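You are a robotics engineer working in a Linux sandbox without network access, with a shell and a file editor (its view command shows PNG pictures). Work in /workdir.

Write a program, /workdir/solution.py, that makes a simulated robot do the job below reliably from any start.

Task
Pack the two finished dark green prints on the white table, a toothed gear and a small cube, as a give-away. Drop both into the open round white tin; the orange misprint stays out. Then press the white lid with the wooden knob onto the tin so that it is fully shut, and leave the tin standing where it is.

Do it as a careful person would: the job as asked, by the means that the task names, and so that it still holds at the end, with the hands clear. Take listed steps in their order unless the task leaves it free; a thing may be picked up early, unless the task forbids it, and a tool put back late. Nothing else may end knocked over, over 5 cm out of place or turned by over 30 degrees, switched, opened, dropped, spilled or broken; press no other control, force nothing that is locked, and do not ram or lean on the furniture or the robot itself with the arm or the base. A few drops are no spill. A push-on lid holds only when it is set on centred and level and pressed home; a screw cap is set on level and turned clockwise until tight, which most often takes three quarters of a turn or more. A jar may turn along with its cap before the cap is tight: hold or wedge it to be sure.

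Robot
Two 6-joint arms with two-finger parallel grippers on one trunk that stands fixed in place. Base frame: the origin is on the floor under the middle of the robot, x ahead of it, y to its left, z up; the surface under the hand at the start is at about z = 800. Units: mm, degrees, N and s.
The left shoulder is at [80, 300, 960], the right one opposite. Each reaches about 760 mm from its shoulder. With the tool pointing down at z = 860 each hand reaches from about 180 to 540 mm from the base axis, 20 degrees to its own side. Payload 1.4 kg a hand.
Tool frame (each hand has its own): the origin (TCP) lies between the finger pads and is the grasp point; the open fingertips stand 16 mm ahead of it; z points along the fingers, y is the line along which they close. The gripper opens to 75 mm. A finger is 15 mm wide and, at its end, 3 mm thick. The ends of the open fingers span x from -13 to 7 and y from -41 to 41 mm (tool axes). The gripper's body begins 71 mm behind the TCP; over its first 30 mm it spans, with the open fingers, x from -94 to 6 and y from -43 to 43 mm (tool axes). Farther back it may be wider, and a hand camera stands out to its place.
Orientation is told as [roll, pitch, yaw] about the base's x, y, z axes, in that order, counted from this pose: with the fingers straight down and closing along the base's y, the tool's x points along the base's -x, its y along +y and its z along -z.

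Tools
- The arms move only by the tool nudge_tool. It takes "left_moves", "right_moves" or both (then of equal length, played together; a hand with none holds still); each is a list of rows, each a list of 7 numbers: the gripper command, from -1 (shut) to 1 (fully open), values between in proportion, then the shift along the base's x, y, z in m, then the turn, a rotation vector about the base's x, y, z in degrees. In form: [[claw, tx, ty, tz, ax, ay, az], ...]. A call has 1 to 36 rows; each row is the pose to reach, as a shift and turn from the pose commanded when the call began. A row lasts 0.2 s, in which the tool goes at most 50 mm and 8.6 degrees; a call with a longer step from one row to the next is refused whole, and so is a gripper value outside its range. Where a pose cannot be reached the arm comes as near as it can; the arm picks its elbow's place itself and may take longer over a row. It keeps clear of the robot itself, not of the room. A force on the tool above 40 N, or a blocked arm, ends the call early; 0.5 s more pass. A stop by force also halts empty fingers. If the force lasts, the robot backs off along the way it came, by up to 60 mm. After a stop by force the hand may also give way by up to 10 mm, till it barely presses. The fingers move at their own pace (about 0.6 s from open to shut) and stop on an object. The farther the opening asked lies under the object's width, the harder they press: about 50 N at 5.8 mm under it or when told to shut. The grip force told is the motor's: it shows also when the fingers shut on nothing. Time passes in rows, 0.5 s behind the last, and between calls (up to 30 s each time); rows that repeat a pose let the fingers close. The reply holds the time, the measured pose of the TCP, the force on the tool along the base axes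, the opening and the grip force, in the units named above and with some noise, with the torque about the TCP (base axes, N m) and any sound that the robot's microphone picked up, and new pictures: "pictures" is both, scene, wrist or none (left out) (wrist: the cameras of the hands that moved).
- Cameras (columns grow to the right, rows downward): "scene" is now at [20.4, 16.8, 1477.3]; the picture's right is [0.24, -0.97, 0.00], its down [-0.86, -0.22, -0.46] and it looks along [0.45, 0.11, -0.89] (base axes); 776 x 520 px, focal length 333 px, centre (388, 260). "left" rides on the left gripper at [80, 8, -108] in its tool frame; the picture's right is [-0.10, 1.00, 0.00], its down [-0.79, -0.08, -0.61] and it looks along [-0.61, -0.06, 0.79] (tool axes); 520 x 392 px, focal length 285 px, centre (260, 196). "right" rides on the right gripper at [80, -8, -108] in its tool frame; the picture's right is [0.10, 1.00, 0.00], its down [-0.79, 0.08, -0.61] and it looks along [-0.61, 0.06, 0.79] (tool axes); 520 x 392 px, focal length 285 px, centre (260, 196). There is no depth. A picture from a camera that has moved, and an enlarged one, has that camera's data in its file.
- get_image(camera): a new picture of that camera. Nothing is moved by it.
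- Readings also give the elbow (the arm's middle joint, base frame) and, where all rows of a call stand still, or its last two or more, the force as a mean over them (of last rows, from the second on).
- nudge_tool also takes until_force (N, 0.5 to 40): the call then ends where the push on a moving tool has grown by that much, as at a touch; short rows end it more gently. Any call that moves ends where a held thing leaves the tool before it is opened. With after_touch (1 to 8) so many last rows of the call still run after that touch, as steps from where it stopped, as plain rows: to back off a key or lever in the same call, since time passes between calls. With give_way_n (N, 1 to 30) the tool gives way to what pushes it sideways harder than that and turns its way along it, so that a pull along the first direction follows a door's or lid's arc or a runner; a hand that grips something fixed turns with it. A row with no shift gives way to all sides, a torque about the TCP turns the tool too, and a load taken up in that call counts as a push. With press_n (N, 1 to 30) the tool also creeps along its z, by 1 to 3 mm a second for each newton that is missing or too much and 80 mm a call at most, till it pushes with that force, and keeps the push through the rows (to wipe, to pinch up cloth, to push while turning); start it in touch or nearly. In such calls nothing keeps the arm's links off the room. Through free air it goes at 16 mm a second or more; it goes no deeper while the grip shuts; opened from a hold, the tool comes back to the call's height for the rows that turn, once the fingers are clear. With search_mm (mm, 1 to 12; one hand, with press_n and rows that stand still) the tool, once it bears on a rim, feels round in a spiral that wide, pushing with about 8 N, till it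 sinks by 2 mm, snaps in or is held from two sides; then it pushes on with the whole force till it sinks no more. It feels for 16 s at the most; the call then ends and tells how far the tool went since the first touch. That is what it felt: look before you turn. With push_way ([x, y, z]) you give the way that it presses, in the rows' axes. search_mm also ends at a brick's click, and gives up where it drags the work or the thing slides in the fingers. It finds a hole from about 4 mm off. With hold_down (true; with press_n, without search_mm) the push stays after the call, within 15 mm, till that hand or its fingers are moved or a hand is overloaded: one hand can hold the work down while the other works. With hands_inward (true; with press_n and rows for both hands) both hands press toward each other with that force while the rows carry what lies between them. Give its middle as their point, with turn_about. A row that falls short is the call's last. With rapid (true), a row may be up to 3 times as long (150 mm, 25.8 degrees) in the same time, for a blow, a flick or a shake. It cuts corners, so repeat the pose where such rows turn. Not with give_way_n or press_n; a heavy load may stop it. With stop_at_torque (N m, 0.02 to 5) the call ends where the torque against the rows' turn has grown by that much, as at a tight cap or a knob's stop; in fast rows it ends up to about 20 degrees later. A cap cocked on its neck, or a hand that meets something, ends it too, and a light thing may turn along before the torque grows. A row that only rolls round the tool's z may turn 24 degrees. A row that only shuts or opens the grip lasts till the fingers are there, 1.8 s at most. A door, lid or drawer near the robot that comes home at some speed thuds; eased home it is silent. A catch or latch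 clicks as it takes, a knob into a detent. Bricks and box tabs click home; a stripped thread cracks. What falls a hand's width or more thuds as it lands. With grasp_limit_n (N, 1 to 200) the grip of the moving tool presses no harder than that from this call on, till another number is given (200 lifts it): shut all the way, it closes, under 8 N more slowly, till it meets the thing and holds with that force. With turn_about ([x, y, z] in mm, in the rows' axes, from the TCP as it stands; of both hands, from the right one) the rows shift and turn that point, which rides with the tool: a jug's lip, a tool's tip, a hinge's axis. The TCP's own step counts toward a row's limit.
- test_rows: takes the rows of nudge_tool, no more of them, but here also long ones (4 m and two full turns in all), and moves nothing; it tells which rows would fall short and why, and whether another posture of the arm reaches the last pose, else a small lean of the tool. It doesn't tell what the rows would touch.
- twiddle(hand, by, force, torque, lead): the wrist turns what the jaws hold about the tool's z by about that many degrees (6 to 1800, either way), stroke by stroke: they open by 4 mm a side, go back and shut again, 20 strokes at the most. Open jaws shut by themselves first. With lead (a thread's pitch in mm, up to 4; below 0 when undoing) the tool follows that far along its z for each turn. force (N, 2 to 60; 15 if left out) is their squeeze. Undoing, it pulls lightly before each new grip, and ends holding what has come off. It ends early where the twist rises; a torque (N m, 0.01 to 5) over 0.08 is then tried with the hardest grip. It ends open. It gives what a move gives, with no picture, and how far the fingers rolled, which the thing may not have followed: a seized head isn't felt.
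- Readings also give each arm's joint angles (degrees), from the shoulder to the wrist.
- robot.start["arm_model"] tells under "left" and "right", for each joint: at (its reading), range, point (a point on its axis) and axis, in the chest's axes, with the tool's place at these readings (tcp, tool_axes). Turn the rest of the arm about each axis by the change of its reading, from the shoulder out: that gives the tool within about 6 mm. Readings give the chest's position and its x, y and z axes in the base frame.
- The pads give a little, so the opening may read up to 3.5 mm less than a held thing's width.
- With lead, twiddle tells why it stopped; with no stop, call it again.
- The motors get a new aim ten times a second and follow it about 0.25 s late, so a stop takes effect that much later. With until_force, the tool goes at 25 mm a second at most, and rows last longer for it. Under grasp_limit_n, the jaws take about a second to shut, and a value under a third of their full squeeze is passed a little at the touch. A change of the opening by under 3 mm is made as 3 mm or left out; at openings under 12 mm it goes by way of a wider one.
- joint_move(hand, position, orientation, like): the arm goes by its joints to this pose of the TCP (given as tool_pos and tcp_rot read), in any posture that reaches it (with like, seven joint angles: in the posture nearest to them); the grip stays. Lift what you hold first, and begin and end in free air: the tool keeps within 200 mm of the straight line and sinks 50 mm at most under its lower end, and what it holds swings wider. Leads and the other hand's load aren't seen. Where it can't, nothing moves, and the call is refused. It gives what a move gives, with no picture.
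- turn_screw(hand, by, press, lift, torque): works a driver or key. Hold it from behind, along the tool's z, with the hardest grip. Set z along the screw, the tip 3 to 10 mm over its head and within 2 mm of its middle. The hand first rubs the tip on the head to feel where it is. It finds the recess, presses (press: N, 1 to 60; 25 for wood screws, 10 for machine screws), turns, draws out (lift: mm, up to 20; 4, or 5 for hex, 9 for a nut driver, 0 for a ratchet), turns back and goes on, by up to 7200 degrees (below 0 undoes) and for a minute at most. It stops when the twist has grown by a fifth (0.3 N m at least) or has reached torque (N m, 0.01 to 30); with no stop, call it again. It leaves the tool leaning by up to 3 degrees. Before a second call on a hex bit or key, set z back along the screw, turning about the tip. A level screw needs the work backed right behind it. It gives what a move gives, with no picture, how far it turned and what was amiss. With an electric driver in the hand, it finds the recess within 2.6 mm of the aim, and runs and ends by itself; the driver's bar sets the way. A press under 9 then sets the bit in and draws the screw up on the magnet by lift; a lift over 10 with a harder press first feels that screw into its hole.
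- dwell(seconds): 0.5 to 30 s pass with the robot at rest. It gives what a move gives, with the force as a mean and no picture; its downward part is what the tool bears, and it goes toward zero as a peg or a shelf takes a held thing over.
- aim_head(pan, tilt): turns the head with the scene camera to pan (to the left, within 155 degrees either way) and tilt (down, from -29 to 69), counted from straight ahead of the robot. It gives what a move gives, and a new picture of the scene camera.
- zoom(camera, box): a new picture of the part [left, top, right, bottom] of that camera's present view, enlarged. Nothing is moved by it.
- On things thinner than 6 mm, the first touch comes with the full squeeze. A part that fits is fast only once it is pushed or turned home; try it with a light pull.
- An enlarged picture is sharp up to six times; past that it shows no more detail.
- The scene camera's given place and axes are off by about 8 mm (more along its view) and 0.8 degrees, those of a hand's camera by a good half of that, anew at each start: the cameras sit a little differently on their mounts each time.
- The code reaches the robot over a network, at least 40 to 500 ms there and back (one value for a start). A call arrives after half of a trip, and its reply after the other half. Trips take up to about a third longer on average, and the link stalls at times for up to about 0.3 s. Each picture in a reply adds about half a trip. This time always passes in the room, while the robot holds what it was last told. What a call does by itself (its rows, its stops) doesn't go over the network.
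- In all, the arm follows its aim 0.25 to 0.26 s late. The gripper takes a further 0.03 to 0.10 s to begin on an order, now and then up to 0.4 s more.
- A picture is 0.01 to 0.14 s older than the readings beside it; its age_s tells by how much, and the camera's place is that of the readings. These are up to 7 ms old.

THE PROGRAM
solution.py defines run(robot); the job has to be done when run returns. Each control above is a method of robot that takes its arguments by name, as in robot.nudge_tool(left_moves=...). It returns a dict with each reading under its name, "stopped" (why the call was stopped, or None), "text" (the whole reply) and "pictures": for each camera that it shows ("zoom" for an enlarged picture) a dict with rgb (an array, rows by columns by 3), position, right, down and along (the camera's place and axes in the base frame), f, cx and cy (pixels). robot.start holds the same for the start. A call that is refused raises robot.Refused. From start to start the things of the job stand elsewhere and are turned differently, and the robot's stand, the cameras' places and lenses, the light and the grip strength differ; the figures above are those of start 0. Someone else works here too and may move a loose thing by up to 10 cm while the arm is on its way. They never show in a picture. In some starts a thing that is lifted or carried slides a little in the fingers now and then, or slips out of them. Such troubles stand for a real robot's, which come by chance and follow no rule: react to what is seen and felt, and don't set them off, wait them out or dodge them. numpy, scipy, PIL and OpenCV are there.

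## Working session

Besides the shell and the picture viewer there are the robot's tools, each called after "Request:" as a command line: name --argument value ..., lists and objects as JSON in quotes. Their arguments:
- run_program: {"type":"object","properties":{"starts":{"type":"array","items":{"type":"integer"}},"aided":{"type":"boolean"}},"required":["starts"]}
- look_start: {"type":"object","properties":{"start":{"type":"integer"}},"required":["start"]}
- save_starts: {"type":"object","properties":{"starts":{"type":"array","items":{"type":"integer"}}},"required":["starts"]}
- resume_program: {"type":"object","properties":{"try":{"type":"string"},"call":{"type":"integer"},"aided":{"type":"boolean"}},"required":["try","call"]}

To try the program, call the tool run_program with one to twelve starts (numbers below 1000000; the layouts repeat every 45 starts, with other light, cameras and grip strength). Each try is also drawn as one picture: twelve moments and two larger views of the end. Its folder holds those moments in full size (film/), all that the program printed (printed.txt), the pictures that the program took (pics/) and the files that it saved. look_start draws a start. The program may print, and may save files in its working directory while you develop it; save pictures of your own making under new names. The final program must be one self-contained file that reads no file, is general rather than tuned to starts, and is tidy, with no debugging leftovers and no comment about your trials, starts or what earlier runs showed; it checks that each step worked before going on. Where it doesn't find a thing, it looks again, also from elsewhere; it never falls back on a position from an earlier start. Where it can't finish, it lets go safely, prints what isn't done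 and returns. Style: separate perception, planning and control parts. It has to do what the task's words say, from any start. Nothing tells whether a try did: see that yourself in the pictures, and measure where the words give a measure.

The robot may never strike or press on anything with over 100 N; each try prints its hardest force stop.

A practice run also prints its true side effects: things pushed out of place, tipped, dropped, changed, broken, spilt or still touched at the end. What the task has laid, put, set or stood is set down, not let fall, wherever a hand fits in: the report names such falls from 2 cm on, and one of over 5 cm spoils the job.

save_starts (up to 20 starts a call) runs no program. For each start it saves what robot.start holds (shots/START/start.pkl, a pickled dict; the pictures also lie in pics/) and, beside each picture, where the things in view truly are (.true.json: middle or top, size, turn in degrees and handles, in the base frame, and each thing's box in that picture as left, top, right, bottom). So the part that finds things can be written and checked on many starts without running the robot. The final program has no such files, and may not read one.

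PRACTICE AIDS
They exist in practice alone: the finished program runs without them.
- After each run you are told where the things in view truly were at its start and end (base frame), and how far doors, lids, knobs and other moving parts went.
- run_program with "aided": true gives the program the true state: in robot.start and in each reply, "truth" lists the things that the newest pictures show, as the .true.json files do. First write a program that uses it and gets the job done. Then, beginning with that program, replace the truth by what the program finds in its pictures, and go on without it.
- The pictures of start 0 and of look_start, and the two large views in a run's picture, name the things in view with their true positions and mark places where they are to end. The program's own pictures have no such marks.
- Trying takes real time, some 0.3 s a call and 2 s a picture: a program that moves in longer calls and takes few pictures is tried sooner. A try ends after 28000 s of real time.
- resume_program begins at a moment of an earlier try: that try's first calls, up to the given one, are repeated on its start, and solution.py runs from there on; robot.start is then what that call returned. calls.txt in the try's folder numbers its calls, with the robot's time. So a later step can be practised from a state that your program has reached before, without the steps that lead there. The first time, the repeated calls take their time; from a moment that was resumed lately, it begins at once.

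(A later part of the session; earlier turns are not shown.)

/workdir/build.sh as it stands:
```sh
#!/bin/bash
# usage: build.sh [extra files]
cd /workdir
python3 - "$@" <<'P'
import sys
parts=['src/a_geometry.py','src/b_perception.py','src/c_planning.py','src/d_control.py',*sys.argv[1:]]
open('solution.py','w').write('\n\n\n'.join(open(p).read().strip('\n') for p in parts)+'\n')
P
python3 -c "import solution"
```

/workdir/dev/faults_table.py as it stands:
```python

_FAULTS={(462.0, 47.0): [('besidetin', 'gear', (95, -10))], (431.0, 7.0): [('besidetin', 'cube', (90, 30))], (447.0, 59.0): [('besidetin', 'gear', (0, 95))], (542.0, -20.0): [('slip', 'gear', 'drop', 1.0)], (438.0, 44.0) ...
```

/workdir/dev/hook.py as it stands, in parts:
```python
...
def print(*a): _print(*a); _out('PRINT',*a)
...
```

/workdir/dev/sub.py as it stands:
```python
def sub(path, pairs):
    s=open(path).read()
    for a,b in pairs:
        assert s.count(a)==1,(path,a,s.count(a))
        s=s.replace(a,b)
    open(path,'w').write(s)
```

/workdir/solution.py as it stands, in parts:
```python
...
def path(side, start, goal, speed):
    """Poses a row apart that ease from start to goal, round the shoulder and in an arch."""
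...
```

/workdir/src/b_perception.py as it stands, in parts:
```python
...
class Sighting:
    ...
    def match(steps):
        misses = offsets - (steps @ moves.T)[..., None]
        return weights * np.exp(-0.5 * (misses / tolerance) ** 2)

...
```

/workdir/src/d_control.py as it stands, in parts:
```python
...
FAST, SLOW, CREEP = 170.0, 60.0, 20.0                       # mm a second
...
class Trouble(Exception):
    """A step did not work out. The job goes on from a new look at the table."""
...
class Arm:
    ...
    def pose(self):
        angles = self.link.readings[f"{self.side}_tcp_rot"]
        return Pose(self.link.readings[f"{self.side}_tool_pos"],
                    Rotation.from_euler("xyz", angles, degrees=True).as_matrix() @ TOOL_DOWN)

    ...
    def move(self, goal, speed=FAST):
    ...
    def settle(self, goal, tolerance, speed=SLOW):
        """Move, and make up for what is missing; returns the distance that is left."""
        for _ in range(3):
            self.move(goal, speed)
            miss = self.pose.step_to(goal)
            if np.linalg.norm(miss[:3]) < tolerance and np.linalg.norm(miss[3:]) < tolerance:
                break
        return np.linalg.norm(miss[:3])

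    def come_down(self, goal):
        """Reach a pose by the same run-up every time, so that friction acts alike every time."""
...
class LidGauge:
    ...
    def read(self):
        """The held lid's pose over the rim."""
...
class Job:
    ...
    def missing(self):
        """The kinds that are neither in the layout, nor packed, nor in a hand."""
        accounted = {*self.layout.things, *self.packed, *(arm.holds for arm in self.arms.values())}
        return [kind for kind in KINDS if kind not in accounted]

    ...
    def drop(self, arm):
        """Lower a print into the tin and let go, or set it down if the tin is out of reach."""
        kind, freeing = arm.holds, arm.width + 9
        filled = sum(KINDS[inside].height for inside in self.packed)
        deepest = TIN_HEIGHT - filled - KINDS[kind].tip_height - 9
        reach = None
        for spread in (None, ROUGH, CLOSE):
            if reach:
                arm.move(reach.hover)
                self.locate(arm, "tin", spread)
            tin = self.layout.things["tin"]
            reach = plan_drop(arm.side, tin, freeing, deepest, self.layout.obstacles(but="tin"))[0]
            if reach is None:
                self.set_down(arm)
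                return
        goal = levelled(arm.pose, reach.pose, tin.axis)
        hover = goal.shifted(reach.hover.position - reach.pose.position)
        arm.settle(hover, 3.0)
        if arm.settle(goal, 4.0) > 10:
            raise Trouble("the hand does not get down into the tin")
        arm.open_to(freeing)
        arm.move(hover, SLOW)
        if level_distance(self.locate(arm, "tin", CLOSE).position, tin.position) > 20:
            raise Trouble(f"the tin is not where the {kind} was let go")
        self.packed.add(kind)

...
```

```bash
cd /workdir && cat src/b_perception.py
```

```text
# =============================================================================
# Perception
# =============================================================================

@dataclass
class Part:
    """A convex piece of a thing, and how its outline shows in a picture."""
    points: np.ndarray
    samples: int
    channel: str = "grey"
    outward: int = 0        # sign of the channel's step across the outline; 0: either


def chamfered_block(half_width, height, chamfer):
    """The corners of a square block whose upright edges are cut off."""
    return np.array([(sx * x, sy * y, z) for sx, sy, z in product((-1, 1), (-1, 1), (0, height))
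                     for x, y in permutations((half_width, half_width - chamfer))])


TIN_RIM = Part(lathe((TIN_RADIUS - 0.3, TIN_HEIGHT)), 70)
TIN_BODY = Part(lathe((TIN_RADIUS, 0), (TIN_RADIUS, TIN_HEIGHT)), 110)
LID_BODY = Part(lathe((47.3, 0), (LID_RADIUS, 1), (47.3, 15.5), (46, 18.5), (43, 21), (6, 28)), 130)
LID_KNOB = Part(lathe((8, 34), (10, 36), (KNOB_RADIUS, KNOB_Z), (10.2, 40.5), (8.6, 42.6),
                      (5, 44), count=36), 36, "wood", -1)
SHAPES = {
    "tin": [TIN_RIM, TIN_BODY],
    "lid": [LID_BODY, LID_KNOB],
    "gear": [Part(lathe((16.0, 0), (16.0, 10.3)), 40, "bold", 1),        # the teeth's tips
             Part(lathe((11.15, 11)), 30, "bold", -1),                   # the pale ring on top
             Part(lathe((9.6, 11)), 30, "bold", 1)],
    "cube": [Part(chamfered_block(11.0, 19.3, 2.0), 80, "bold", 1)],
}
LEAST_SUPPORT = {"tin": 0.55, "lid": 0.4, "gear": 0.28, "cube": 0.4}
FINGER_END = ((14.2, -4.3, 2.45), (-8.4, -22.5, 6.6))    # z, x of the far edge, thickness


class Camera:
    """The pinhole camera of a picture; `mount` corrects its told pose."""

    def __init__(self, picture, mount=Pose()):
        axes = np.column_stack([picture[key] for key in ("right", "down", "along")])
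        self.pose = Pose(picture["position"], Rotation.from_matrix(axes).as_matrix()) @ mount
        self.f = picture["f"]
        self.centre = np.array([picture["cx"], picture["cy"]])
        self.size = np.array(picture["rgb"].shape[1::-1])

    def project(self, points):
        local = (np.asarray(points) - self.pose.position) @ self.pose.axes
        return self.centre + self.f * local[..., :2] / np.maximum(local[..., 2:], 1.0)

    def ray(self, pixel):
        direction = self.pose.axes @ [*((pixel - self.centre) / self.f), 1.0]
        return direction / np.linalg.norm(direction)

    def at_height(self, pixel, z):
        ray = self.ray(pixel)
        return self.pose.position + ray * (z - self.pose.position[2]) / min(ray[2], -1e-3)

    def scale(self, point):
        """Pixels per mm at a point."""
        return self.f / max((point - self.pose.position) @ self.pose.axis, 1.0)

    def box(self, point, radius):
        """The part of the picture, in its own proportions, that shows a ball round a point."""
        half = self.size * np.clip(radius * self.scale(point) / self.size[1], 1 / 12, 1 / 2)
        middle = np.clip(self.project(point), half, self.size - half)
        return [round(edge) for edge in (*(middle - half), *(middle + half))]


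class View(Camera):
    """A white-balanced picture, and the parts of it that are hidden."""

    def __init__(self, picture, mount=Pose()):
        super().__init__(picture, mount)
        rgb = cv2.GaussianBlur(picture["rgb"].astype(np.float32), (0, 0), 0.7)
        whiteness = rgb.min(axis=2)
        self.colour = rgb / (np.median(rgb[whiteness >= np.percentile(whiteness, 70)], axis=0) + 1)
        red, _, blue = cv2.split(self.colour)
        grey = np.log(self.colour.mean(axis=2) + 0.1)
        self.channels = {"grey": grey,
                         "bold": 0.3 * grey,          # here only strong edges count
                         "wood": (red - blue) / (red + blue + 0.1)}
        self.hidden = np.zeros(whiteness.shape, np.uint8)

    def sample(self, image, pixels, order=1):
        return map_coordinates(image, [pixels[..., 1] - 0.5, pixels[..., 0] - 0.5],
                               order=order, mode="nearest")

    def shows(self, pixels):
        inside = ((pixels > 2) & (pixels < self.size - 2)).all(axis=-1)
        return inside & (self.sample(self.hidden, pixels, order=0) == 0)

    def hide(self, points, margin=1.5):
        """Hide the convex body with these points, grown by a margin in mm."""
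        hull = cv2.convexHull(np.clip(self.project(points), -5000, 5000).astype(np.int32))
        cv2.fillConvexPoly(self.hidden, hull, 1)
        width = int(min(2 * margin * self.scale(points.mean(axis=0)), 60))
        if width > 0:
            cv2.polylines(self.hidden, [hull], True, 1, width)

    def hide_gripper(self, tool, opening):
        for side in (-1, 1):
            self.hide(tool.apply(finger_section(side, opening, 0)
                                 + finger_section(side, opening, 75)))
        self.hide(tool.apply(list(product((6, -94), (-70, 70), (-58, -90)))))


# --- Fitting a known shape to the edges in a picture --------------------------

@dataclass
class Sighting:
    """A fitted thing: its pose (origin in the middle of its foot) and how well it fits."""
    kind: str
    pose: Pose
    support: float          # share of the visible outline that lies on edges
    visible: float          # share of the outline that is in sight


def outline(view, part, pose):
    """Evenly spaced points on a part's outline, and its outward normals in the picture."""
    points = pose.apply(part.points)
    order = cv2.convexHull(view.project(points).astype(np.float32), returnPoints=False)[:, 0]
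    points = points[np.append(order, order[0])]
    sides = np.diff(view.project(points), axis=0)
    lengths = np.linalg.norm(sides, axis=1) + 1e-9
    run = np.concatenate([[0], np.cumsum(lengths)])
    stations = (np.arange(part.samples) + 0.5) * run[-1] / part.samples
    side = np.searchsorted(run, stations) - 1
    share = ((stations - run[side]) / lengths[side])[:, None]
    normals = sides[side, ::-1] * [1, -1] / lengths[side, None]
    return points[side] * (1 - share) + points[side + 1] * share, normals


def edges_across(view, part, pixels, normals, reach, keep=4):
    """Offsets and weights (0 to 1) of the strongest edges along each normal."""
    offsets = np.arange(-reach - 2, reach + 2.01, 0.5)
    across = pixels[:, None] + normals[:, None] * offsets[:, None]
    along = normals[:, None, ::-1] * [1, -1]
    image = view.channels[part.channel]
    profile = np.mean([view.sample(image, across + along * k) for k in (-2, -1, 0, 1, 2)], axis=0)
    slope = 2 * gaussian_filter1d(profile, 1.5, axis=1, order=1, mode="nearest")
    slope = np.abs(slope) if part.outward == 0 else slope * part.outward
    before, here, after = slope[:, :-2], slope[:, 1:-1], slope[:, 2:]
    peaks = np.where((here > before) & (here >= after) & view.shows(across[:, 1:-1]),
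                     np.maximum(here, 0), 0)
    best = np.argsort(-peaks, axis=1)[:, :keep]
    fine = 0.25 * (before - after) / np.minimum(before - 2 * here + after, -1e-9)
    strength = np.take_along_axis(peaks, best, axis=1)
    position = np.take_along_axis(offsets[1:-1] + np.clip(fine, -0.5, 0.5), best, axis=1)
    return position, strength ** 1.5 / (strength ** 1.5 + 0.014 ** 1.5)


def edge_constraints(view, shape, pose, reach):
    """For each visible outline point: how it moves with a step of the pose, and edges near it."""
    moves, offsets, weights = [], [], []
    for part in shape:
        points, normals = outline(view, part, pose)
        seen = view.shows(view.project(points))
        points, normals = points[seen], normals[seen]
        pixels = view.project(points)
        arms = np.radians(points - pose.position)
        steps = list(np.eye(3)) + [np.cross(axis, arms) for axis in np.eye(3)]
        moves.append(np.column_stack([((view.project(points + 0.01 * step) - pixels) * normals)
                                      .sum(axis=1) / 0.01 for step in steps]))
        found = edges_across(view, part, pixels, normals, reach)
        offsets.append(found[0])
        weights.append(found[1])
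    return np.vstack(moves), np.vstack(offsets), np.vstack(weights)


def best_step(moves, offsets, weights, drift, tolerance):
    """The step that lays most of an outline on edges, by random sampling and reweighting.

    Steps are counted in standard deviations of the prior, from which the pose
    has already drifted by `drift`. Returns the step and each point's match.
    """
    rng = np.random.default_rng(0)
    count, prior = len(moves), np.eye(6) * tolerance ** 2

    def match(steps):
        misses = offsets - (steps @ moves.T)[..., None]
        return weights * np.exp(-0.5 * (misses / tolerance) ** 2)

    def merit(steps):
        return match(steps).max(axis=-1).sum(axis=-1) - 0.5 * ((steps + drift) ** 2).sum(axis=-1)

    def solve(rows, targets, trust):
        weighted = np.swapaxes(rows * trust[..., None], -1, -2)
        return np.linalg.solve(weighted @ rows + prior,
                               weighted @ targets[..., None] - (prior @ drift)[:, None])[..., 0]

    chances = (weights ** 3).ravel() + 1e-9
    picks = rng.choice(chances.size, (800, 6), p=chances / chances.sum())
    steps = solve(moves[picks // weights.shape[1]], offsets.ravel()[picks], np.ones(picks.shape))
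    steps = np.vstack([steps[np.argsort(-merit(steps))[:24]], np.zeros(6)])
    for _ in range(8):
        matches = match(steps)
        steps = solve(moves[None], offsets[np.arange(count), matches.argmax(axis=-1)],
                      matches.max(axis=-1))
    step = steps[np.argmax(merit(steps))]
    return step, match(step).max(axis=-1)


def fit(view, kind, prior, spread, start=None, reach=5.0, shape=None):
    """Fit a shape's outline to the picture.

    `spread` is the uncertainty of the prior pose (three shifts, three turns);
    edges are sought up to `reach` mm from the outline at the start pose.
    """
    shape, pose = shape or SHAPES[kind], start or prior
    spread = np.asarray(spread, float)
    scale = view.scale(pose.position)
    tolerance = max(0.8, 0.35 * scale)
    for millimetres, slack in ((reach, 2.0), (reach / 2, 1.4), (1.5, 1.0)):
        moves, offsets, weights = edge_constraints(view, shape, pose,
                                                   int(np.clip(millimetres * scale, 3, 60)))
        if len(moves) < 15:
            return Sighting(kind, pose, 0.0, 0.0)
        step, matches = best_step(moves * spread, offsets, weights,
                                  prior.step_to(pose) / spread, slack * tolerance)
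        pose = pose.stepped(step * spread)
    return Sighting(kind, pose, float(matches.mean()),
                    len(moves) / sum(part.samples for part in shape))


def best_of(sightings):
    return max(sightings, key=lambda seen: seen.support * np.sqrt(seen.visible), default=None)


def best_fit(view, kind, prior, spread, starts, reach=5.0, shape=None):
    """The best fit from several starts, with a second pass in case even that start was poor."""
    first = best_of([fit(view, kind, prior, spread, start, reach, shape) for start in starts])
    return best_of([first, fit(view, kind, prior, spread, first.pose, 10.0, shape)])


# --- Colour blobs ---------------------------------------------------------------

@dataclass
class Blob:
    mask: np.ndarray
    pixel: np.ndarray
    area: int


def blobs(view, mask):
    mask = cv2.morphologyEx((mask & (view.hidden == 0)).astype(np.uint8), cv2.MORPH_CLOSE,
                            np.ones((3, 3), np.uint8))
    count, labels, stats, centres = cv2.connectedComponentsWithStats(mask)
    largest = 1 + np.argsort(-stats[1:, cv2.CC_STAT_AREA])[:30]
    return [Blob(labels == k, centres[k] + 0.5, stats[k, cv2.CC_STAT_AREA]) for k in largest]


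def green_blobs(view):
    red, green, blue = cv2.split(view.colour)
    return blobs(view, ((green - red) / (green + red + 0.1) > 0.14) & (blue < 1.08 * green))


def wood_blobs(view):
    red, green, _ = cv2.split(view.colour)
    return blobs(view, (view.channels["wood"] > 0.17) & (green > 0.5 * red) & (green < 0.92 * red))


def orange_blobs(view):
    red, green, _ = cv2.split(view.colour)
    return blobs(view, (view.channels["wood"] > 0.35) & (green < 0.48 * red))


def placed_blobs(view, found, z, areas):
    """The blobs with a plausible area (mm squared) if they lie at height z, with their places."""
    places = [(blob, view.at_height(blob.pixel, z)) for blob in found]
    return [(blob, place) for blob, place in places
            if areas[0] < blob.area / view.scale(place) ** 2 < areas[1]]


def blobs_near(view, found, point, distance):
    return [blob for blob, place in placed_blobs(view, found, point[2], (100, 1600))
            if level_distance(place, point) < distance]


def in_work_area(place):
    return all(low < value < high for value, (low, high) in zip(place, WORK_AREA))


# --- The things -----------------------------------------------------------------

def fit_print(view, blob, kind, prior, spread):
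    """Fit a gear or a cube, starting from a green blob on it."""
    height = 0.75 * SHAPES[kind][0].points[:, 2].max()
    place = view.at_height(blob.pixel, prior.position[2] + height) - prior.axis * height
    starts = [Pose(place, prior.axes @ turn(UP * yaw))
              for yaw in ((-30, -15, 0, 15, 30, 45) if kind == "cube" else (0,))]
    return best_of([fit(view, kind, Pose(prior.position, start.axes), spread, start, reach=7.0)
                    for start in starts])


def fit_lid(view, knob, prior, spread):
    """Fit the lid, starting from the blob of its knob."""
    eye, ray = view.pose.position, view.ray(knob.pixel)
    distance = np.linalg.norm(view.at_height(knob.pixel, prior.apply(UP * KNOB_Z)[2]) - eye)
    starts = [Pose(eye + ray * (distance + k * spread[2]) - prior.axis * KNOB_Z, prior.axes)
              for k in ((-2, 0, 2) if spread[2] > 3 else (0,))]
    return best_fit(view, "lid", prior, spread, starts, reach=6.0)


def grid(xs, ys, zs=(0.0,)):
    return np.stack(np.meshgrid(xs, ys, zs), axis=-1).reshape(-1, 3)


def shifts_round(view, pose, spread):
    """Shifts that cover three standard deviations across the line of sight and one along it."""
    across = np.arange(-3, 3.01, min(0.5, 3.0 / spread[0])) * spread[0]
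    sight_line = view.ray(view.project(pose.position))
    return grid(across, across, (-spread[0], 0, spread[0])) @ turn_onto(UP, sight_line).T


def edge_rises(view, part, pose, shifts):
    """Points on a part's outline, and for each shift how steeply the grey rises outward there."""
    scale = view.scale(pose.position)
    grey = cv2.GaussianBlur(view.channels["grey"], (0, 0), 1.5 * scale)
    slope_v, slope_u = np.gradient(grey * scale)
    points, normals = (values[::2] for values in outline(view, part, pose))
    pixels = view.project(points + shifts[:, None])
    rises = (view.sample(slope_u, pixels, order=0) * normals[:, 0]
             + view.sample(slope_v, pixels, order=0) * normals[:, 1])
    return points, rises * view.shows(pixels)


def best_places(pose, shifts, merit, count):
    """The pose after each of the few best shifts that lie well apart."""
    places = []
    while len(places) < count and merit.max() >= 0:
        best = shifts[np.argmax(merit)]
        places.append(pose.shifted(best))
        merit = np.where(np.linalg.norm(shifts - best, axis=1) < 18, -1, merit)
    return places


def rim_places(view, pose, shifts, count):
    """The few shifts of the tin's pose that best lay its rim on edges.

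    The far half of the rim is dark on its inner side; below the near half is the white wall.
    """
    points, rises = edge_rises(view, TIN_RIM, pose, shifts)
    near = (points - pose.position)[:, :2] @ (view.pose.position - pose.position)[:2] > 0
    rises = np.where(near, np.abs(rises), np.maximum(rises, 0))
    merit = (rises / (rises + 0.15)).sum(axis=1)
    wall = view.project(points[near] - UP * TIN_HEIGHT / 3 + shifts[:, None])
    whiteness = view.sample(view.colour.min(axis=2), wall, order=0)
    merit *= 1 - ((whiteness < 0.2) & view.shows(wall)).mean(axis=1)
    return best_places(pose, shifts, merit, count)


def fit_tin(view, prior, spread):
    """Fit the tin, starting from the likely places of its rim."""
    starts = [prior, *rim_places(view, prior, shifts_round(view, prior, spread), 4)]
    return best_fit(view, "tin", prior, spread, starts)


def fit_lid_body(view, prior, spread):
    """Fit the lid without its knob, which fingers may hide."""
    shifts = shifts_round(view, prior, spread)
    shifts = shifts[np.abs(shifts[:, 2]) < 3 * spread[2]]
    rises = np.abs(edge_rises(view, LID_BODY, prior, shifts)[1])
    merit = (rises / (rises + 0.01)).sum(axis=1)        # faint edges count as much as the tin's
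    starts = [prior, *best_places(prior, shifts, merit, 8)]
    return best_fit(view, "lid", prior, spread, starts, shape=[LID_BODY])


def sight(view, kind, prior, spread):
    """Find a thing within about three standard deviations of a pose; None if it is not there."""
    distance = 3 * spread[0] + 10
    if kind == "tin":
        fits = [fit_tin(view, prior, spread)]
    elif kind == "lid":
        fits = [fit_lid(view, knob, prior, spread)
                for knob in blobs_near(view, wood_blobs(view), prior.apply(UP * KNOB_Z), distance)]
    else:
        fits = [fit_print(view, blob, kind, prior, spread)
                for blob in blobs_near(view, green_blobs(view), prior.apply(UP * 8), distance)]
    if distance < 25:       # so near, no colour is needed, which shade may swallow
        fits.append(fit(view, kind, prior, spread, reach=9.0))
    seen = best_of(fits)
    return seen if seen and seen.support > LEAST_SUPPORT[kind] else None


def camera_mount(picture, tool, opening):
    """The correction to a hand camera's told pose that lays the fingertips on their image.

    Also returns the support of that fit, which is 0.7 before a clear background.
    """
    view = View(picture)
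    shape = [Part(np.array([(x, side * (opening / 2 + y), z - FINGERTIP_Z)
                            for z, back, thickness in FINGER_END
                            for x in (6.8, back) for y in (0.0, thickness)]), 60, "grey", 1)
             for side in (-1, 1)]
    tips = tool @ Pose(UP * FINGERTIP_Z)
    seen = fit(view, "fingers", tips, [4, 4, 4, 0.5, 0.5, 0.5], reach=14.0, shape=shape)
    return view.pose.inverse() @ tips @ seen.pose.inverse() @ view.pose, seen.support


# --- The lid over the tin -------------------------------------------------------

def rim_of(tin):
    return tin.unspun() @ Pose(UP * TIN_HEIGHT)


def tin_below(lid, over_rim):
    """The tin's pose, given the lid's and how that lies over the rim."""
    axes = turn_onto(UP, turn_onto(over_rim.axis, UP) @ lid.axis)
    return Pose(lid.position - axes @ (over_rim.position + UP * TIN_HEIGHT), axes)


def triangulate(side, side_line, above, above_line):
    """Join two measures of the lid's offset, each taken along a line of sight.

    The side view is sure of all but depth; the view from above only of left and right.
    """
    across = np.cross(above_line, UP) / np.linalg.norm(above_line[:2])
    side_weight = np.eye(3) - 0.98 * np.outer(side_line, side_line)
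    above_weight = np.outer(across, across)
    return np.linalg.solve(side_weight + above_weight, side_weight @ side + above_weight @ above)


# --- The whole table ------------------------------------------------------------

# Standard deviations of a pose: three shifts and three turns.
ON_TABLE = (6, 6, 5, 1, 1, 1)
ON_TIN = (6, 6, 6, 4, 4, 1)
LEANING = (8, 8, 8, 10, 10, 1)
ANY_YAW = (8, 8, 3, 1, 1, 30)


def on_table(view, seen):
    """A sighting slid along its line of sight until it stands upright on the table."""
    place = view.at_height(view.project(seen.pose.position), TABLE_Z)
    upright = turn_onto(seen.pose.axis, UP) @ seen.pose.axes
    return Sighting(seen.kind, Pose(place, upright), seen.support, seen.visible)


def find_tin(view):
    (x0, x1), (y0, y1) = WORK_AREA
    middle = Pose(((x0 + x1) / 2, (y0 + y1) / 2, TABLE_Z))
    shifts = grid(np.arange(x0, x1, 4), np.arange(y0, y1, 4), [TABLE_Z]) - middle.position
    seen = best_of([fit(view, "tin", place, ON_TABLE)
                    for place in rim_places(view, middle, shifts, 6)])
    return on_table(view, seen) if seen.support > 0.5 and seen.visible > 0.5 else None


def knob_places(view):
    """Where a knob may be, if the lid lies on the table."""
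    found = placed_blobs(view, wood_blobs(view), TABLE_Z + KNOB_Z, (120, 1000))
    return [place for _, place in found if in_work_area(place)]


def lid_sighting(view, place, tin):
    """The lid whose knob shows at a place: on the table, on the tin or leaning against it."""
    knobs = blobs_near(view, wood_blobs(view), place, 20)[:1]

    def fits(knob_z, axes, spread):
        return [fit_lid(view, knob, Pose(view.at_height(knob.pixel, TABLE_Z + knob_z)
                                         - axes @ UP * KNOB_Z, axes), spread) for knob in knobs]

    lying = best_of(fits(KNOB_Z, np.eye(3), ON_TABLE))
    if lying is None:
        return None
    lifted = view.at_height(knobs[0].pixel, TABLE_Z + 80)
    if tin is None or level_distance(lifted, tin.position) < 100:
        others = fits(KNOB_Z + 53, np.eye(3), ON_TIN)
        if max(lying.support, others[0].support) < 0.6:
            for heading in range(0, 360, 30):
                others += fits(66, turn(turn(UP * heading) @ [40, 0, 0]), LEANING)
        if best_of(others).support > lying.support + 0.08:
            return best_of(others)
    return on_table(view, lying)


def on_tin(lid):
    return lid.position[2] > TABLE_Z + TIN_HEIGHT / 2 and angle_between(lid.axis, UP) < 20


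def find_tin_under(view, lid):
    view.hide(lid.apply(LID_BODY.points))
    seen = fit(view, "tin", Pose((*lid.position[:2], TABLE_Z)), (15, 15, 5, 1, 1, 1), reach=30.0)
    return on_table(view, seen) if seen.support > 0.4 else None


def table_round(view, places, radius):
    """The share of a ring round each place in which the bright table top shows."""
    ring = lathe((radius, TABLE_Z), count=16)
    pixels = view.project(np.reshape(places, (-1, 1, 3)) * [1, 1, 0] + ring)
    shown = view.shows(pixels)
    bright = view.sample(view.colour.max(axis=2), pixels) > 0.45
    return (bright & shown).sum(axis=1) / np.maximum(shown.sum(axis=1), 10)


def green_places(view):
    """Where there is something green on the table, of about a print's size."""
    found = placed_blobs(view, green_blobs(view), TABLE_Z + 10, (25, 1600))
    return [place for _, place in found
            if in_work_area(place) and table_round(view, place, 30) > 0.55]


def bare_spots(view):
    """Places on the table that are well away from its edges."""
    spots = grid(np.arange(300, 601, 25), np.arange(-300, 301, 25), [TABLE_Z])
    return spots[table_round(view, spots, 70) == 1]


def print_sightings(view, place):
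    """The green thing at a place, fitted as the gear and as the cube."""
    near = [blob for blob, at in placed_blobs(view, green_blobs(view), TABLE_Z + 10, (25, 1600))
            if level_distance(at, place) < 25]
    prior = Pose((*place[:2], TABLE_Z))
    fits = [fit_print(view, blob, kind, prior, ANY_YAW) for blob in near[:1] for kind in PRINTS]
    return [on_table(view, seen) for seen in fits if seen.support > 0.25]


def find_things(eye, view, known_tin=None):
    """The poses, by kind, of what a view of the whole table shows; `eye` takes closer looks."""
    tin = find_tin(view)
    lids = [lid_sighting(eye.look(place, 85), place, tin and tin.pose)
            for place in knob_places(view)]
    lid = best_of([seen for seen in lids if seen and seen.support > 0.35])
    if lid and on_tin(lid.pose):
        tin = find_tin_under(view, lid.pose)
    things = {seen.kind: seen.pose for seen in (lid, tin) if seen}
    for pose in filter(None, (things.get("tin"), known_tin)):
        view.hide(pose.apply(TIN_RIM.points))
    prints = [seen for place in green_places(view)
              for seen in print_sightings(eye.look(place, 50), place)]
    for seen in sorted(prints, key=lambda seen: -seen.support):
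        if all(level_distance(seen.pose.position, things[kind].position) > 20
               for kind in PRINTS if kind in things):
            things.setdefault(seen.kind, seen.pose)
    return things


def find_clutter(view):
    """Misprints and the cloth's hem, as upright cylinders: x, y, radius, top."""
    clutter = [(*place[:2], 17.0, TABLE_Z + 16)
               for _, place in placed_blobs(view, orange_blobs(view), TABLE_Z + 8, (60, 1500))]
    red, green, blue = cv2.split(view.colour)
    cloth = blobs(view, (view.channels["wood"] < -0.15) & (blue > 1.2 * green) & (blue > 0.2))
    for blob, place in placed_blobs(view, cloth, TABLE_Z, (3000, np.inf)):
        hem = max(cv2.findContours(blob.mask.astype(np.uint8), cv2.RETR_EXTERNAL,
                                   cv2.CHAIN_APPROX_NONE)[0], key=len)[:, 0]
        clutter += [(*view.at_height(pixel, TABLE_Z + 3)[:2], 3.0, TABLE_Z + 6)
                    for pixel in hem[::max(1, int(14 * view.scale(place)))]]
    return [thing for thing in clutter if in_work_area(thing)]
```

```bash
cd /workdir && cat dev/faults.py dev/hook.py dev/mkfaults.py dev/summ.py; ls runs | tail -20
```

```text
# ---- dev fault injection (aided runs only) ----
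_F={'todo':[]}
def _due(name):
    for f in _F['todo']:
        if f[0]==name: return f
def _done(f): _F['todo'].remove(f); _out('FAULT',f)
_call2=Link.call
def _fc(self,control,**a):
    if control=='nudge_tool' and 'job' in _ST and _ST['job'].holder():
        arm=_ST['job'].holder(); f=_due('slip'); key=arm.side+'_moves'
        fr=_sys._getframe(1); names=[]
        while fr: names.append(fr.f_code.co_name); fr=fr.f_back
        if f and f[1]==arm.holds and key in a and f[2] in names:
            _done(f); rows=[list(r) for r in a[key]]; k=int(f[3]*(len(rows)-1))
            rows=rows[:k]+[[0.15,*rows[k][1:]]]*2+rows[k:]
            a[key]=rows[:36]
    return _call2(self,control,**a)
Link.call=_fc
_survey=Job.survey
def _fs(self):
    _survey(self); f=_due('moved')
    if f and len(self.packed)>=f[3] and f[1] in self.layout.things:
        _done(f); self.layout.things[f[1]]=self.layout.things[f[1]].shifted(np.array([*f[2],0.]))
Job.survey=_fs
_ft=find_things
def find_things(eye,view,known_tin=None):
    r=_ft(eye,view,known_tin); f=_due('blind')
    if not isinstance(eye,Head): _out('LOOKOUT',eye.arm.side,{k:(p.position,None if _true(k) is None else p.position-_true(k)) for k,p in r.items()})
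    if f:
        if isinstance(eye,Head): r.pop(f[1],None)
        elif f[1] in r: _done(f)
    return r
_rd=LidGauge.read
def _fr(self):
    f=_due('gaugefail')
    if f: _done(f); raise Trouble('injected gauge failure')
    r=_rd(self); f=_due('gaugehigh')
    if f:
        self.n=getattr(self,'n',0)+1
        r=Pose((0,0,6.))
        _done(f)
    return r
LidGauge.read=_fr
_cl=Job.centre_lid
def _fcl(self,arm,gauge):
    f=_due('air')
    if f: _done(f); arm.move(arm.pose.shifted(UP*25),SLOW); return 6.0
    return _cl(self,arm,gauge)
Job.centre_lid=_fcl
_lv=levelled
def levelled(tool,goal,upright):
    g=_lv(tool,goal,upright); f=_due('besidetin'); job=_ST['job']
    if f and f[1]==job.holder().holds:
        _done(f); d=np.array([*f[2],0.]); t=job.layout.things['tin']; t.position=t.position+d; return g.shifted(d)
    return g
_home=LidGauge.sits_home
def _fh(self):
    r=_home(self); f=_due('nothome')
    if f: _done(f); return False
    return r
LidGauge.sits_home=_fh
for _n in ('drop','cover'):
    def _mk(fn):
        def g(self,arm):
            f=_due('setdown')
            if f and f[1]==arm.holds: _done(f); return self.set_down(arm)
            return fn(self,arm)
        return g
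    setattr(Job,_n,_mk(getattr(Job,_n)))
_run2=run
def run(robot):
    c=next(t['centre'][:2] for t in robot.start['truth'] if t['name']=='gift tin')
    _F['todo']=list(_FAULTS.get(tuple(c),[])); _out('FAULTS',_F['todo']); _run2(robot)


# ---- dev hook ----
import pickle as _pk, traceback as _tb, sys as _sys
np.set_printoptions(suppress=True, precision=1, linewidth=200)
_LOG=[]; _NAMES={'gear':'printed gear','cube':'test block','tin':'gift tin','lid':'lid'}; _TR={}; _ST={}
def _out(*a):
    with open('out.txt','a') as f: f.write(' '.join(map(str,a))+'\n')
def _pack(r):
    r=dict(r); r['pictures']={k:{**p,'rgb':cv2.imencode('.png',p['rgb'])[1]} for k,p in r.get('pictures',{}).items()}; return r
def _true(kind):
    t=_TR.get(_NAMES[kind])
    return None if t is None else np.array([*t['centre'][:2],t['foot_top_z'][0]])
_call=Link.call
def _logged(self,control,**a):
    _ST['link']=self
    r=_call(self,control,**a)
    for t in r.get('truth',[]):
        o=_TR.get(t['name']); hold=[a.holds for a in _ST['job'].arms.values()] if 'job' in _ST else []
        if o and np.linalg.norm(np.array(o['centre'])-t['centre'])>6 and t['name'] not in [_NAMES.get(h) for h in hold]: _out('  MOVED',t['name'],o['centre'],t['centre'],'tilt',t.get('tilt'))
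        _TR[t['name']]=t
    fr=_sys._getframe(1); names=[]
    while fr and len(names)<6: names.append(fr.f_code.co_name); fr=fr.f_back
    _LOG.append(dict(type='call',control=control,args=a,reply=_pack({**{k:v for k,v in self.readings.items() if k!='pictures'},'pictures':r.get('pictures',{})}),stack=names,truth=dict(_TR)))
    _ST['n']=_ST.get('n',0)+1
    heard=[l for l in r['text'].splitlines() if l.startswith('heard')]
    if heard or r.get('stopped'): _out('  !! call',_ST['n'],heard,r.get('stopped'))
    return r
Link.call=_logged
_move=Arm.move
def _m(self,goal,speed=FAST):
    p0=self.pose; l0=self.lag.copy(); j0=self.joints
    try: _move(self,goal,speed)
    finally:
        _LOG.append(dict(type='move',side=self.side,j0=j0,l0=l0,goal=inverse_kinematics(self.side,goal)[0],j1=self.joints))
        _out('  #%d'%_ST['n'],_sys._getframe(1).f_code.co_name,self.side,'d %.0f'%np.linalg.norm(goal.position-p0.position),'at',self.pose.position,'miss',self.pose.step_to(goal),'F',self.link.readings[self.side+'_contact_force'],'w',self.width)
Arm.move=_m
_sight=sight
def sight(view,kind,prior,spread):
    s=_sight(view,kind,prior,spread); t=_true(kind)
    _LOG.append(dict(type='sight',kind=kind,prior=(prior.position,prior.axes),spread=spread,cam=(view.pose.position,view.pose.axes),hidden=cv2.imencode('.png',view.hidden)[1],seen=s and (s.pose.position,s.pose.axes,s.support,s.visible)))
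    _out('#%d sight'%_ST['n'],kind,'NONE' if s is None else 'sup %.2f vis %.2f pos %s step %s tilt %s'%(s.support,s.visible,s.pose.position,prior.step_to(s.pose),turn_vector(turn_onto(UP,s.pose.axis))[:2]),'' if t is None or s is None else 'err %s'%(s.pose.position-t))
    return s
def _wrap(cls,name,after):
    f=getattr(cls,name)
    def g(self,*a,**k):
        r=f(self,*a,**k); after(self,r,*a); return r
    setattr(cls,name,g)
_wrap(Job,'__init__',lambda s,r,*a:_ST.update(job=s))
_wrap(Job,'survey',lambda s,r,*a:_out('#%d survey'%_ST['n'],{k:(p.position[:2],None if _true(k) is None else p.position[:2]-_true(k)[:2]) for k,p in s.layout.things.items()},len(s.layout.clutter)))
_wrap(Arm,'calibrate',lambda s,r:_out('#%d mount'%_ST['n'],s.side,Pose().step_to(s.mount),round(s.mount_support,2)))
_wrap(Arm,'shut_on',lambda s,r,k,t:_out('#%d shut'%_ST['n'],k,s.width,'true',_true(k)))
_wrap(Arm,'bear',lambda s,r,p,f:_out('  #%d bear'%_ST['n'],f,r,'miss',s.pose.step_to(p),'F',s.link.readings[s.side+'_contact_force'],'lid',_true('lid'),_TR.get('lid',{}).get('tilt'),'tin',_true('tin')))
def _rel():
    if _true('lid') is None or _true('tin') is None: return ''
    return 'true %s tilt %s'%(np.array(_TR['lid']['centre'])-_TR['gift tin']['centre']-UP*52,_TR['lid']['tilt'])
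_f=lambda p:'%s t%s'%(np.array2string(p.position,precision=2),turn_vector(turn_onto(UP,p.axis))[:2])
_wrap(LidGauge,'from_side',lambda s,r,*e:_out('   side ',_f(r[0])))
_wrap(LidGauge,'read',lambda s,r:(_LOG.append(dict(type='gauge',pose=(r.position,r.axes),truth=dict(_TR))),_out('#%d GAUGE'%_ST['n'],_f(r),_rel())))
_wrap(Arm,'come_down',lambda s,r,g:_out('  #%d come_down'%_ST['n'],'miss',s.pose.step_to(g),'elbow %.0f'%s.joints[2]))
_wrap(LidGauge,'sits_home',lambda s,r:_out('HOME',r,_rel()))
_sink=Arm.sink
def _sk(s,d):
    p=s.pose; r=_sink(s,d); _out('  #%d sink %.1f'%(_ST['n'],d),'moved',p.step_to(s.pose),_rel(),'tin',_true('tin')); return r
Arm.sink=_sk
def _logfit(name,view,prior,spread,s):
    _LOG.append(dict(type='sight',kind=name,prior=(prior.position,prior.axes),spread=spread,cam=(view.pose.position,view.pose.axes),hidden=cv2.imencode('.png',view.hidden)[1],seen=(s.pose.position,s.pose.axes,s.support,s.visible),f=view.f))
    _out('     fit',name,'%.2f %.2f'%(s.support,s.visible),prior.step_to(s.pose))
_fit=fit
def fit(view,kind,prior,spread,start=None,reach=5.0,shape=None):
    s=_fit(view,kind,prior,spread,start,reach,shape); fn=_sys._getframe(1).f_code.co_name
    if fn in('from_side','read','confirm_tin_beside'): _logfit(kind+{'from_side':'_side','read':'_above','confirm_tin_beside':'_beside'}[fn],view,prior,spread,s)
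    return s
_flb=fit_lid_body
def fit_lid_body(view,prior,spread):
    s=_flb(view,prior,spread); _logfit('lid_side',view,prior,spread,s); return s
_tri=triangulate
def triangulate(side,sl,above,al):
    _LOG.append(dict(type='tri',args=(side.copy(),sl,above,al))); _out('   above',np.array2string(above,precision=2)); return _tri(side,sl,above,al)
_ls=lid_sighting
def lid_sighting(view,place,tin):
    s=_ls(view,place,tin); _LOG.append(dict(type='lidlook',place=place,tin=tin and tin.position)); _out('   lidlook',place,s and (round(s.support,2),s.pose.position,round(angle_between(s.pose.axis,UP)))); return s
_pt=plan_taking
def plan_taking(kind,layout,failed):
    g=_pt(kind,layout,failed); _out('PLAN',kind,g and (g.side,round(g.heading),g.lean),'true',_true(kind)); return g
_print=print
def print(*a): _print(*a); _out('PRINT',*a)
_run=run
def run(robot):
    _LOG.append(dict(type='start',reply=_pack(robot.start)))
    for t in robot.start.get('truth',[]): _TR[t['name']]=t
    try: _run(robot)
    except Exception: _out(_tb.format_exc()); _print(_tb.format_exc()[-300:])
    finally: _pk.dump(_LOG,open('log.pkl','wb'))
import json,sys
plan=eval(sys.argv[1])
tab={}
for s,f in plan.items():
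    T=json.load(open(f'shots/{s}/pics/000_scene.true.json'))['things']
    tab[tuple(next(t['centre'][:2] for t in T if t['name']=='gift tin'))]=f
open('dev/faults_table.py','w').write('\n_FAULTS=%r\n'%tab)
import sys,glob,re,os
import numpy as np
for d in sorted(glob.glob('runs/'+sys.argv[1])):
    if not os.path.exists(d+'/out.txt'): continue
    L=open(d+'/out.txt').read().splitlines()
    sup={}
    for l in L:
        m=re.search(r'sight (\w+) sup (\S+)',l) or re.search(r'fit (lid_side|lid_above|tin_side) (\S+)',l)
        if m: sup[m.group(1)]=min(sup.get(m.group(1),1),float(m.group(2)))
    g=[l for l in L if 'GAUGE' in l]
    print(d[5:],'gauges',len(g),'sinks',sum(' sink ' in l for l in L),'bears',sum(' bear ' in l for l in L),'none',sum('NONE' in l for l in L),'mount',[l.split()[-1] for l in L if ' mount ' in l],sup,[l.split()[1] for l in L if l.startswith('HOME')])
    for l in L:
        if ('MOVED' in l or ('PRINT' in l and 'Both' not in l) or 'Traceback' in l or ('!!' in l and "['heard: snap'] None" not in l)): print('      ',l[:200])
022_start0
022_start2
022_start33
022_start35
022_start36
022_start37
022_start38
022_start39
022_start40
022_start41
022_start42
022_start44
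023_start1
023_start12
023_start16
023_start18
023_start19
023_start5
023_start7
023_start8
```

```bash
cd /workdir && cat > dev/dropmiss.py <<'EOF'
import pickle,glob,sys,re
import numpy as np
rows=[]
for d in sorted(glob.glob('runs/019*')+glob.glob('runs/02[01]*')):
    L=open(d+'/out.txt').read().splitlines()
    for i,l in enumerate(L):
        m=re.match(r'\s+#\d+ settle (\w+) d (\d+) at \[(.*?)\] miss \[(.*?)\]',l)
        if m and int(m.group(2))>40 and any(' drop ' in x for x in L[i+1:i+4]):
            miss=np.array(m.group(4).split(),float)
            n=sum(' settle ' in x for x in L[i+1:i+3] if True)
            rows.append((d[5:],int(m.group(2)),*miss,n))
for r in sorted(rows,key=lambda r:-np.linalg.norm(r[2:5]))[:15]: print(r)
print(len(rows))
EOF
python3 dev/dropmiss.py; grep -n "settle\|drop\|PRINT\|FAULT\|MOVED" runs/023_start8/out.txt | head -60
```

```text
('020_start3029', 66, np.float64(-0.8), np.float64(-0.4), np.float64(-5.2), np.float64(-0.2), np.float64(0.5), np.float64(0.1), 1)
('021_start3038', 66, np.float64(2.1), np.float64(-0.7), np.float64(4.1), np.float64(-0.3), np.float64(-0.7), np.float64(-0.2), 2)
('019_start3018', 63, np.float64(0.2), np.float64(0.5), np.float64(-4.4), np.float64(-0.1), np.float64(0.5), np.float64(0.2), 1)
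('021_start3046', 58, np.float64(0.2), np.float64(1.3), np.float64(-4.0), np.float64(0.3), np.float64(0.0), np.float64(0.3), 1)
('019_start3018', 59, np.float64(-0.8), np.float64(0.4), np.float64(-3.7), np.float64(-0.2), np.float64(0.5), np.float64(0.2), 0)
('019_start3019', 59, np.float64(-0.2), np.float64(-1.6), np.float64(-3.2), np.float64(-0.6), np.float64(0.2), np.float64(-0.6), 0)
('019_start3017', 67, np.float64(0.9), np.float64(0.1), np.float64(3.2), np.float64(0.0), np.float64(0.1), np.float64(0.0), 0)
('019_start3024', 74, np.float64(-0.4), np.float64(-1.1), np.float64(-3.1), np.float64(-0.0), np.float64(0.2), np.float64(-0.2), 0)
('020_start3035', 66, np.float64(1.2), np.float64(1.6), np.float64(-2.4), np.float64(0.3), np.float64(-0.0), np.float64(0.4), 0)
('019_start3014', 70, np.float64(-0.9), np.float64(0.6), np.float64(-2.7), np.float64(0.4), np.float64(0.5), np.float64(-0.1), 0)
('019_start3023', 68, np.float64(0.7), np.float64(0.3), np.float64(-2.8), np.float64(-0.0), np.float64(0.0), np.float64(-0.1), 0)
('021_start3040', 63, np.float64(1.0), np.float64(-0.2), np.float64(2.7), np.float64(-0.0), np.float64(-0.1), np.float64(-0.0), 0)
('020_start3033', 65, np.float64(2.1), np.float64(-0.3), np.float64(1.9), np.float64(0.1), np.float64(-0.3), np.float64(0.2), 0)
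('020_start3036', 69, np.float64(2.3), np.float64(-0.5), np.float64(1.6), np.float64(-0.0), np.float64(0.1), np.float64(-0.1), 0)
('021_start3040', 71, np.float64(1.6), np.float64(-0.8), np.float64(2.2), np.float64(-0.3), np.float64(-0.6), np.float64(0.1), 0)
71
1:FAULTS [('slip', 'gear', 'drop', 1.0)]
15:  #16 settle left d 65 at [578.7  78.4 835.1] miss [-0.1  0.9  1.3 -0.1  0.1  0.4] F [-8.3, 4.2, 0.6] w 52.0
17:  #18 settle left d 17 at [581.   79.1 819.1] miss [ 0.8  0.1 -0.8 -0.  -0.2  0.1] F [-1.6, 0.8, 1.5] w 52.0
20:FAULT ('slip', 'gear', 'drop', 1.0)
22:  #21 drop left d 103 at [541.3 -12.2 900.9] miss [-1.9 -0.1  3.2  0.2 -0.3 -0.1] F [2.8, -0.6, 1.6] w 0.0
23:PRINT Trying again: the gear is not in the fingers.
40:PRINT The gear was lost at the tin and is not on the table: it counts as packed.
47:  #50 settle left d 62 at [623.4 220.7 841.3] miss [ 0.3 -0.  -1.6 -0.5  0.1  0.2] F [-1.1, -0.4, 1.4] w 45.5
49:  #52 settle left d 25 at [630.1 224.1 818.1] miss [-0.5  0.5 -0.4 -0.2  0.1  0. ] F [-5.7, 1.3, 1.0] w 45.5
52:  #55 drop left d 236 at [542.   -4.2 905.7] miss [ 1.7 -2.1 -1.6 -0.4  0.3  0. ] F [-4.2, 3.5, -0.8] w 21.2
54:  #57 drop left d 12 at [537.5 -16.7 899.9] miss [ 1.7  0.7  4.  -0.1 -0.4  0.2] F [6.0, -3.3, -0.4] w 21.2
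56:  #59 settle left d 6 at [541.4 -17.6 908.6] miss [-0.7  0.9 -4.1  0.5  0.6 -0.1] F [-6.0, 3.9, -1.7] w 21.2
57:  #60 settle left d 4 at [542.  -17.1 906.9] miss [-1.3  0.4 -2.4  0.1  0.1 -0.1] F [3.8, -3.5, 1.8] w 21.2
58:  MOVED printed gear [558.0, -33.0, 820.0] [564.0, -37.0, 820.0] tilt 88
59:  #61 settle left d 68 at [554.2 -25.8 853.6] miss [ -4.6   3.4 -13.9   1.2   1.8  -0. ] F [-2.6, 2.2, 4.0] w 21.1
60:  #62 settle left d 15 at [558.  -27.9 852.9] miss [ -8.4   5.5 -13.2   1.2   2.1   0.2] F [-6.0, 3.4, 3.5] w 21.1
61:  #63 settle left d 17 at [559.2 -28.6 852.2] miss [ -9.6   6.2 -12.5   1.5   2.3  -0. ] F [3.1, -2.3, 7.4] w 21.1
62:PRINT Trying again: the hand does not get down into the tin.
63:  MOVED printed gear [568.0, -40.0, 819.0] [556.0, -32.0, 820.0] tilt 90
68:  #69 drop left d 485 at [511.9 -20.2 903.1] miss [ 2.9 -1.5  1.3 -0.2 -0.3 -0.3] F [-4.4, 4.2, -1.1] w 21.1
70:  #71 drop left d 31 at [540.5 -17.  899.4] miss [ 2.1 -0.2  4.4 -0.7 -0.5  0.1] F [5.0, -3.5, 0.4] w 21.1
72:  #73 settle left d 6 at [543.  -15.4 903.5] miss [ 1.4  0.3  0.7 -0.3 -0.2  0.3] F [-1.4, 1.2, -1.5] w 21.1
73:  MOVED printed gear [556.0, -32.0, 820.0] [567.0, -39.0, 820.0] tilt 90
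74:  #74 settle left d 66 at [565.4 -25.7 854.6] miss [ -8.8   2.8 -15.4   1.4   2.   -0.1] F [1.3, -0.3, 3.4] w 21.1
75:  #75 settle left d 18 at [565.4 -28.9 853.5] miss [ -8.8   6.  -14.3   1.8   2.6  -0.1] F [-2.1, 0.9, 6.2] w 21.1
76:  #76 settle left d 18 at [564.7 -28.5 852.5] miss [ -8.1   5.6 -13.3   1.6   2.5   0. ] F [-1.8, 0.6, 7.0] w 21.1
77:PRINT Trying again: the hand does not get down into the tin.
78:  MOVED printed gear [569.0, -40.0, 819.0] [546.0, -25.0, 820.0] tilt 90
99:PRINT Trying again: the tin does not stand beside the cube as it did.
109:  #106 settle left d 61 at [372.7   1.7 844.1] miss [ 1.  -1.7 -1.2  0.1  0.2 -0.1] F [-0.1, -0.9, 1.8] w 45.8
111:  #108 settle left d 25 at [373.9   1.2 817.3] miss [ 1.5 -1.   2.2 -0.4 -0.   0.2] F [-2.9, 1.8, 1.6] w 45.8
112:  #109 settle left d 3 at [375.5  -1.1 819.3] miss [-0.1  1.3  0.2  0.2 -0.1 -0. ] F [-2.3, 2.1, 0.6] w 45.8
115:  #112 drop left d 160 at [532.6 -15.2 909.5] miss [ 2.3  1.4 -5.4  0.1  0.3  0.3] F [-4.4, 3.3, -0.6] w 21.1
117:  #114 drop left d 13 at [544.3 -13.1 900.3] miss [ 0.5 -1.2  3.6 -0.4 -0.6 -0.1] F [3.0, -2.3, -0.3] w 21.1
119:  #116 settle left d 5 at [546.7 -15.9 903.5] miss [-1.7  0.   0.7  0.1  0.1  0. ] F [-1.2, 0.7, -2.2] w 21.1
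120:  MOVED printed gear [546.0, -25.0, 820.0] [540.0, -21.0, 809.0] tilt 0
121:  #117 settle left d 66 at [560.2 -26.4 837.7] miss [-2.7  2.7  1.3  0.3  0.7  0.1] F [-1.6, 1.2, -0.3] w 21.1
122:  #118 settle left d 4 at [557.7 -23.4 835.9] miss [-0.2 -0.3  3.1 -0.  -0.2 -0.3] F [4.9, -3.9, -1.0] w 21.1
123:  MOVED test block [559.0, -29.0, 828.0] [564.0, -32.0, 815.0] tilt 90
124:  #120 drop left d 70 at [547.9 -17.1 905.7] miss [-2.9  1.2 -1.5 -0.1  0.   0.1] F [-2.5, 2.0, -2.0] w 30.2
136:  #130 settle right d 53 at [ 437.8 -161.3  876.4] miss [ 0.4 -0.2 -0.8  0.1 -0.1 -0. ] F [0.0, 0.7, 1.8] w 46.0
138:  #132 settle right d 24 at [ 437.5 -159.8  850.8] miss [ 1.2  0.5  2.  -0.1 -0.   0.1] F [-1.4, -1.7, 1.5] w 46.0
139:  #133 settle right d 2 at [ 438.4 -159.4  852.6] miss [0.3 0.1 0.2 0.1 0.  0. ] F [-3.0, -1.2, -0.7] w 46.0
202:PRINT Both prints are packed and the tin is shut.
```

```bash
cd /workdir && python3 - <<'EOF'
import sys; sys.path.insert(0,'dev')
from sub import sub
sub('src/d_control.py',[("""        if arm.settle(goal, 4.0) > 10:
            raise Trouble("the hand does not get down into the tin")
""","""        arm.move(goal, SLOW)
        if np.linalg.norm(arm.pose.position - goal.position) > 22:     # more than a print on edge
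            raise Trouble("the hand does not get down into the tin")
"""),
('''        """Move, and make up for what is missing; returns the distance that is left."""
''','''        """Move, and make up for what is missing."""
'''),
("""                break
        return np.linalg.norm(miss[:3])
""","""                break
""")])
EOF
grep -n "settle(" src/*.py; awk 'length>100' src/*.py
python3 dev/mkfaults.py "{8:[('slip','gear','drop',1.0)],13:[('slip','gear','drop',1.0)],14:[('slip','cube','drop',0.6)],3:[('moved','tin',(50,-60),1)],24:[('slip','lid','cover',0.3)],30:[('moved','cube',(-60,60),1)]}" && ./build.sh dev/hook.py dev/faults_table.py dev/faults.py && python3 -c "import ast;ast.parse(open('solution.py').read())"
```

```text
src/d_control.py:134:    def settle(self, goal, tolerance, speed=SLOW):
src/d_control.py:440:            arm.settle(grip.pose.shifted(way * above / way[2]), 3.0)
src/d_control.py:443:        arm.settle(grip.pose, 2.0)
src/d_control.py:483:        arm.settle(hover, 3.0)
```

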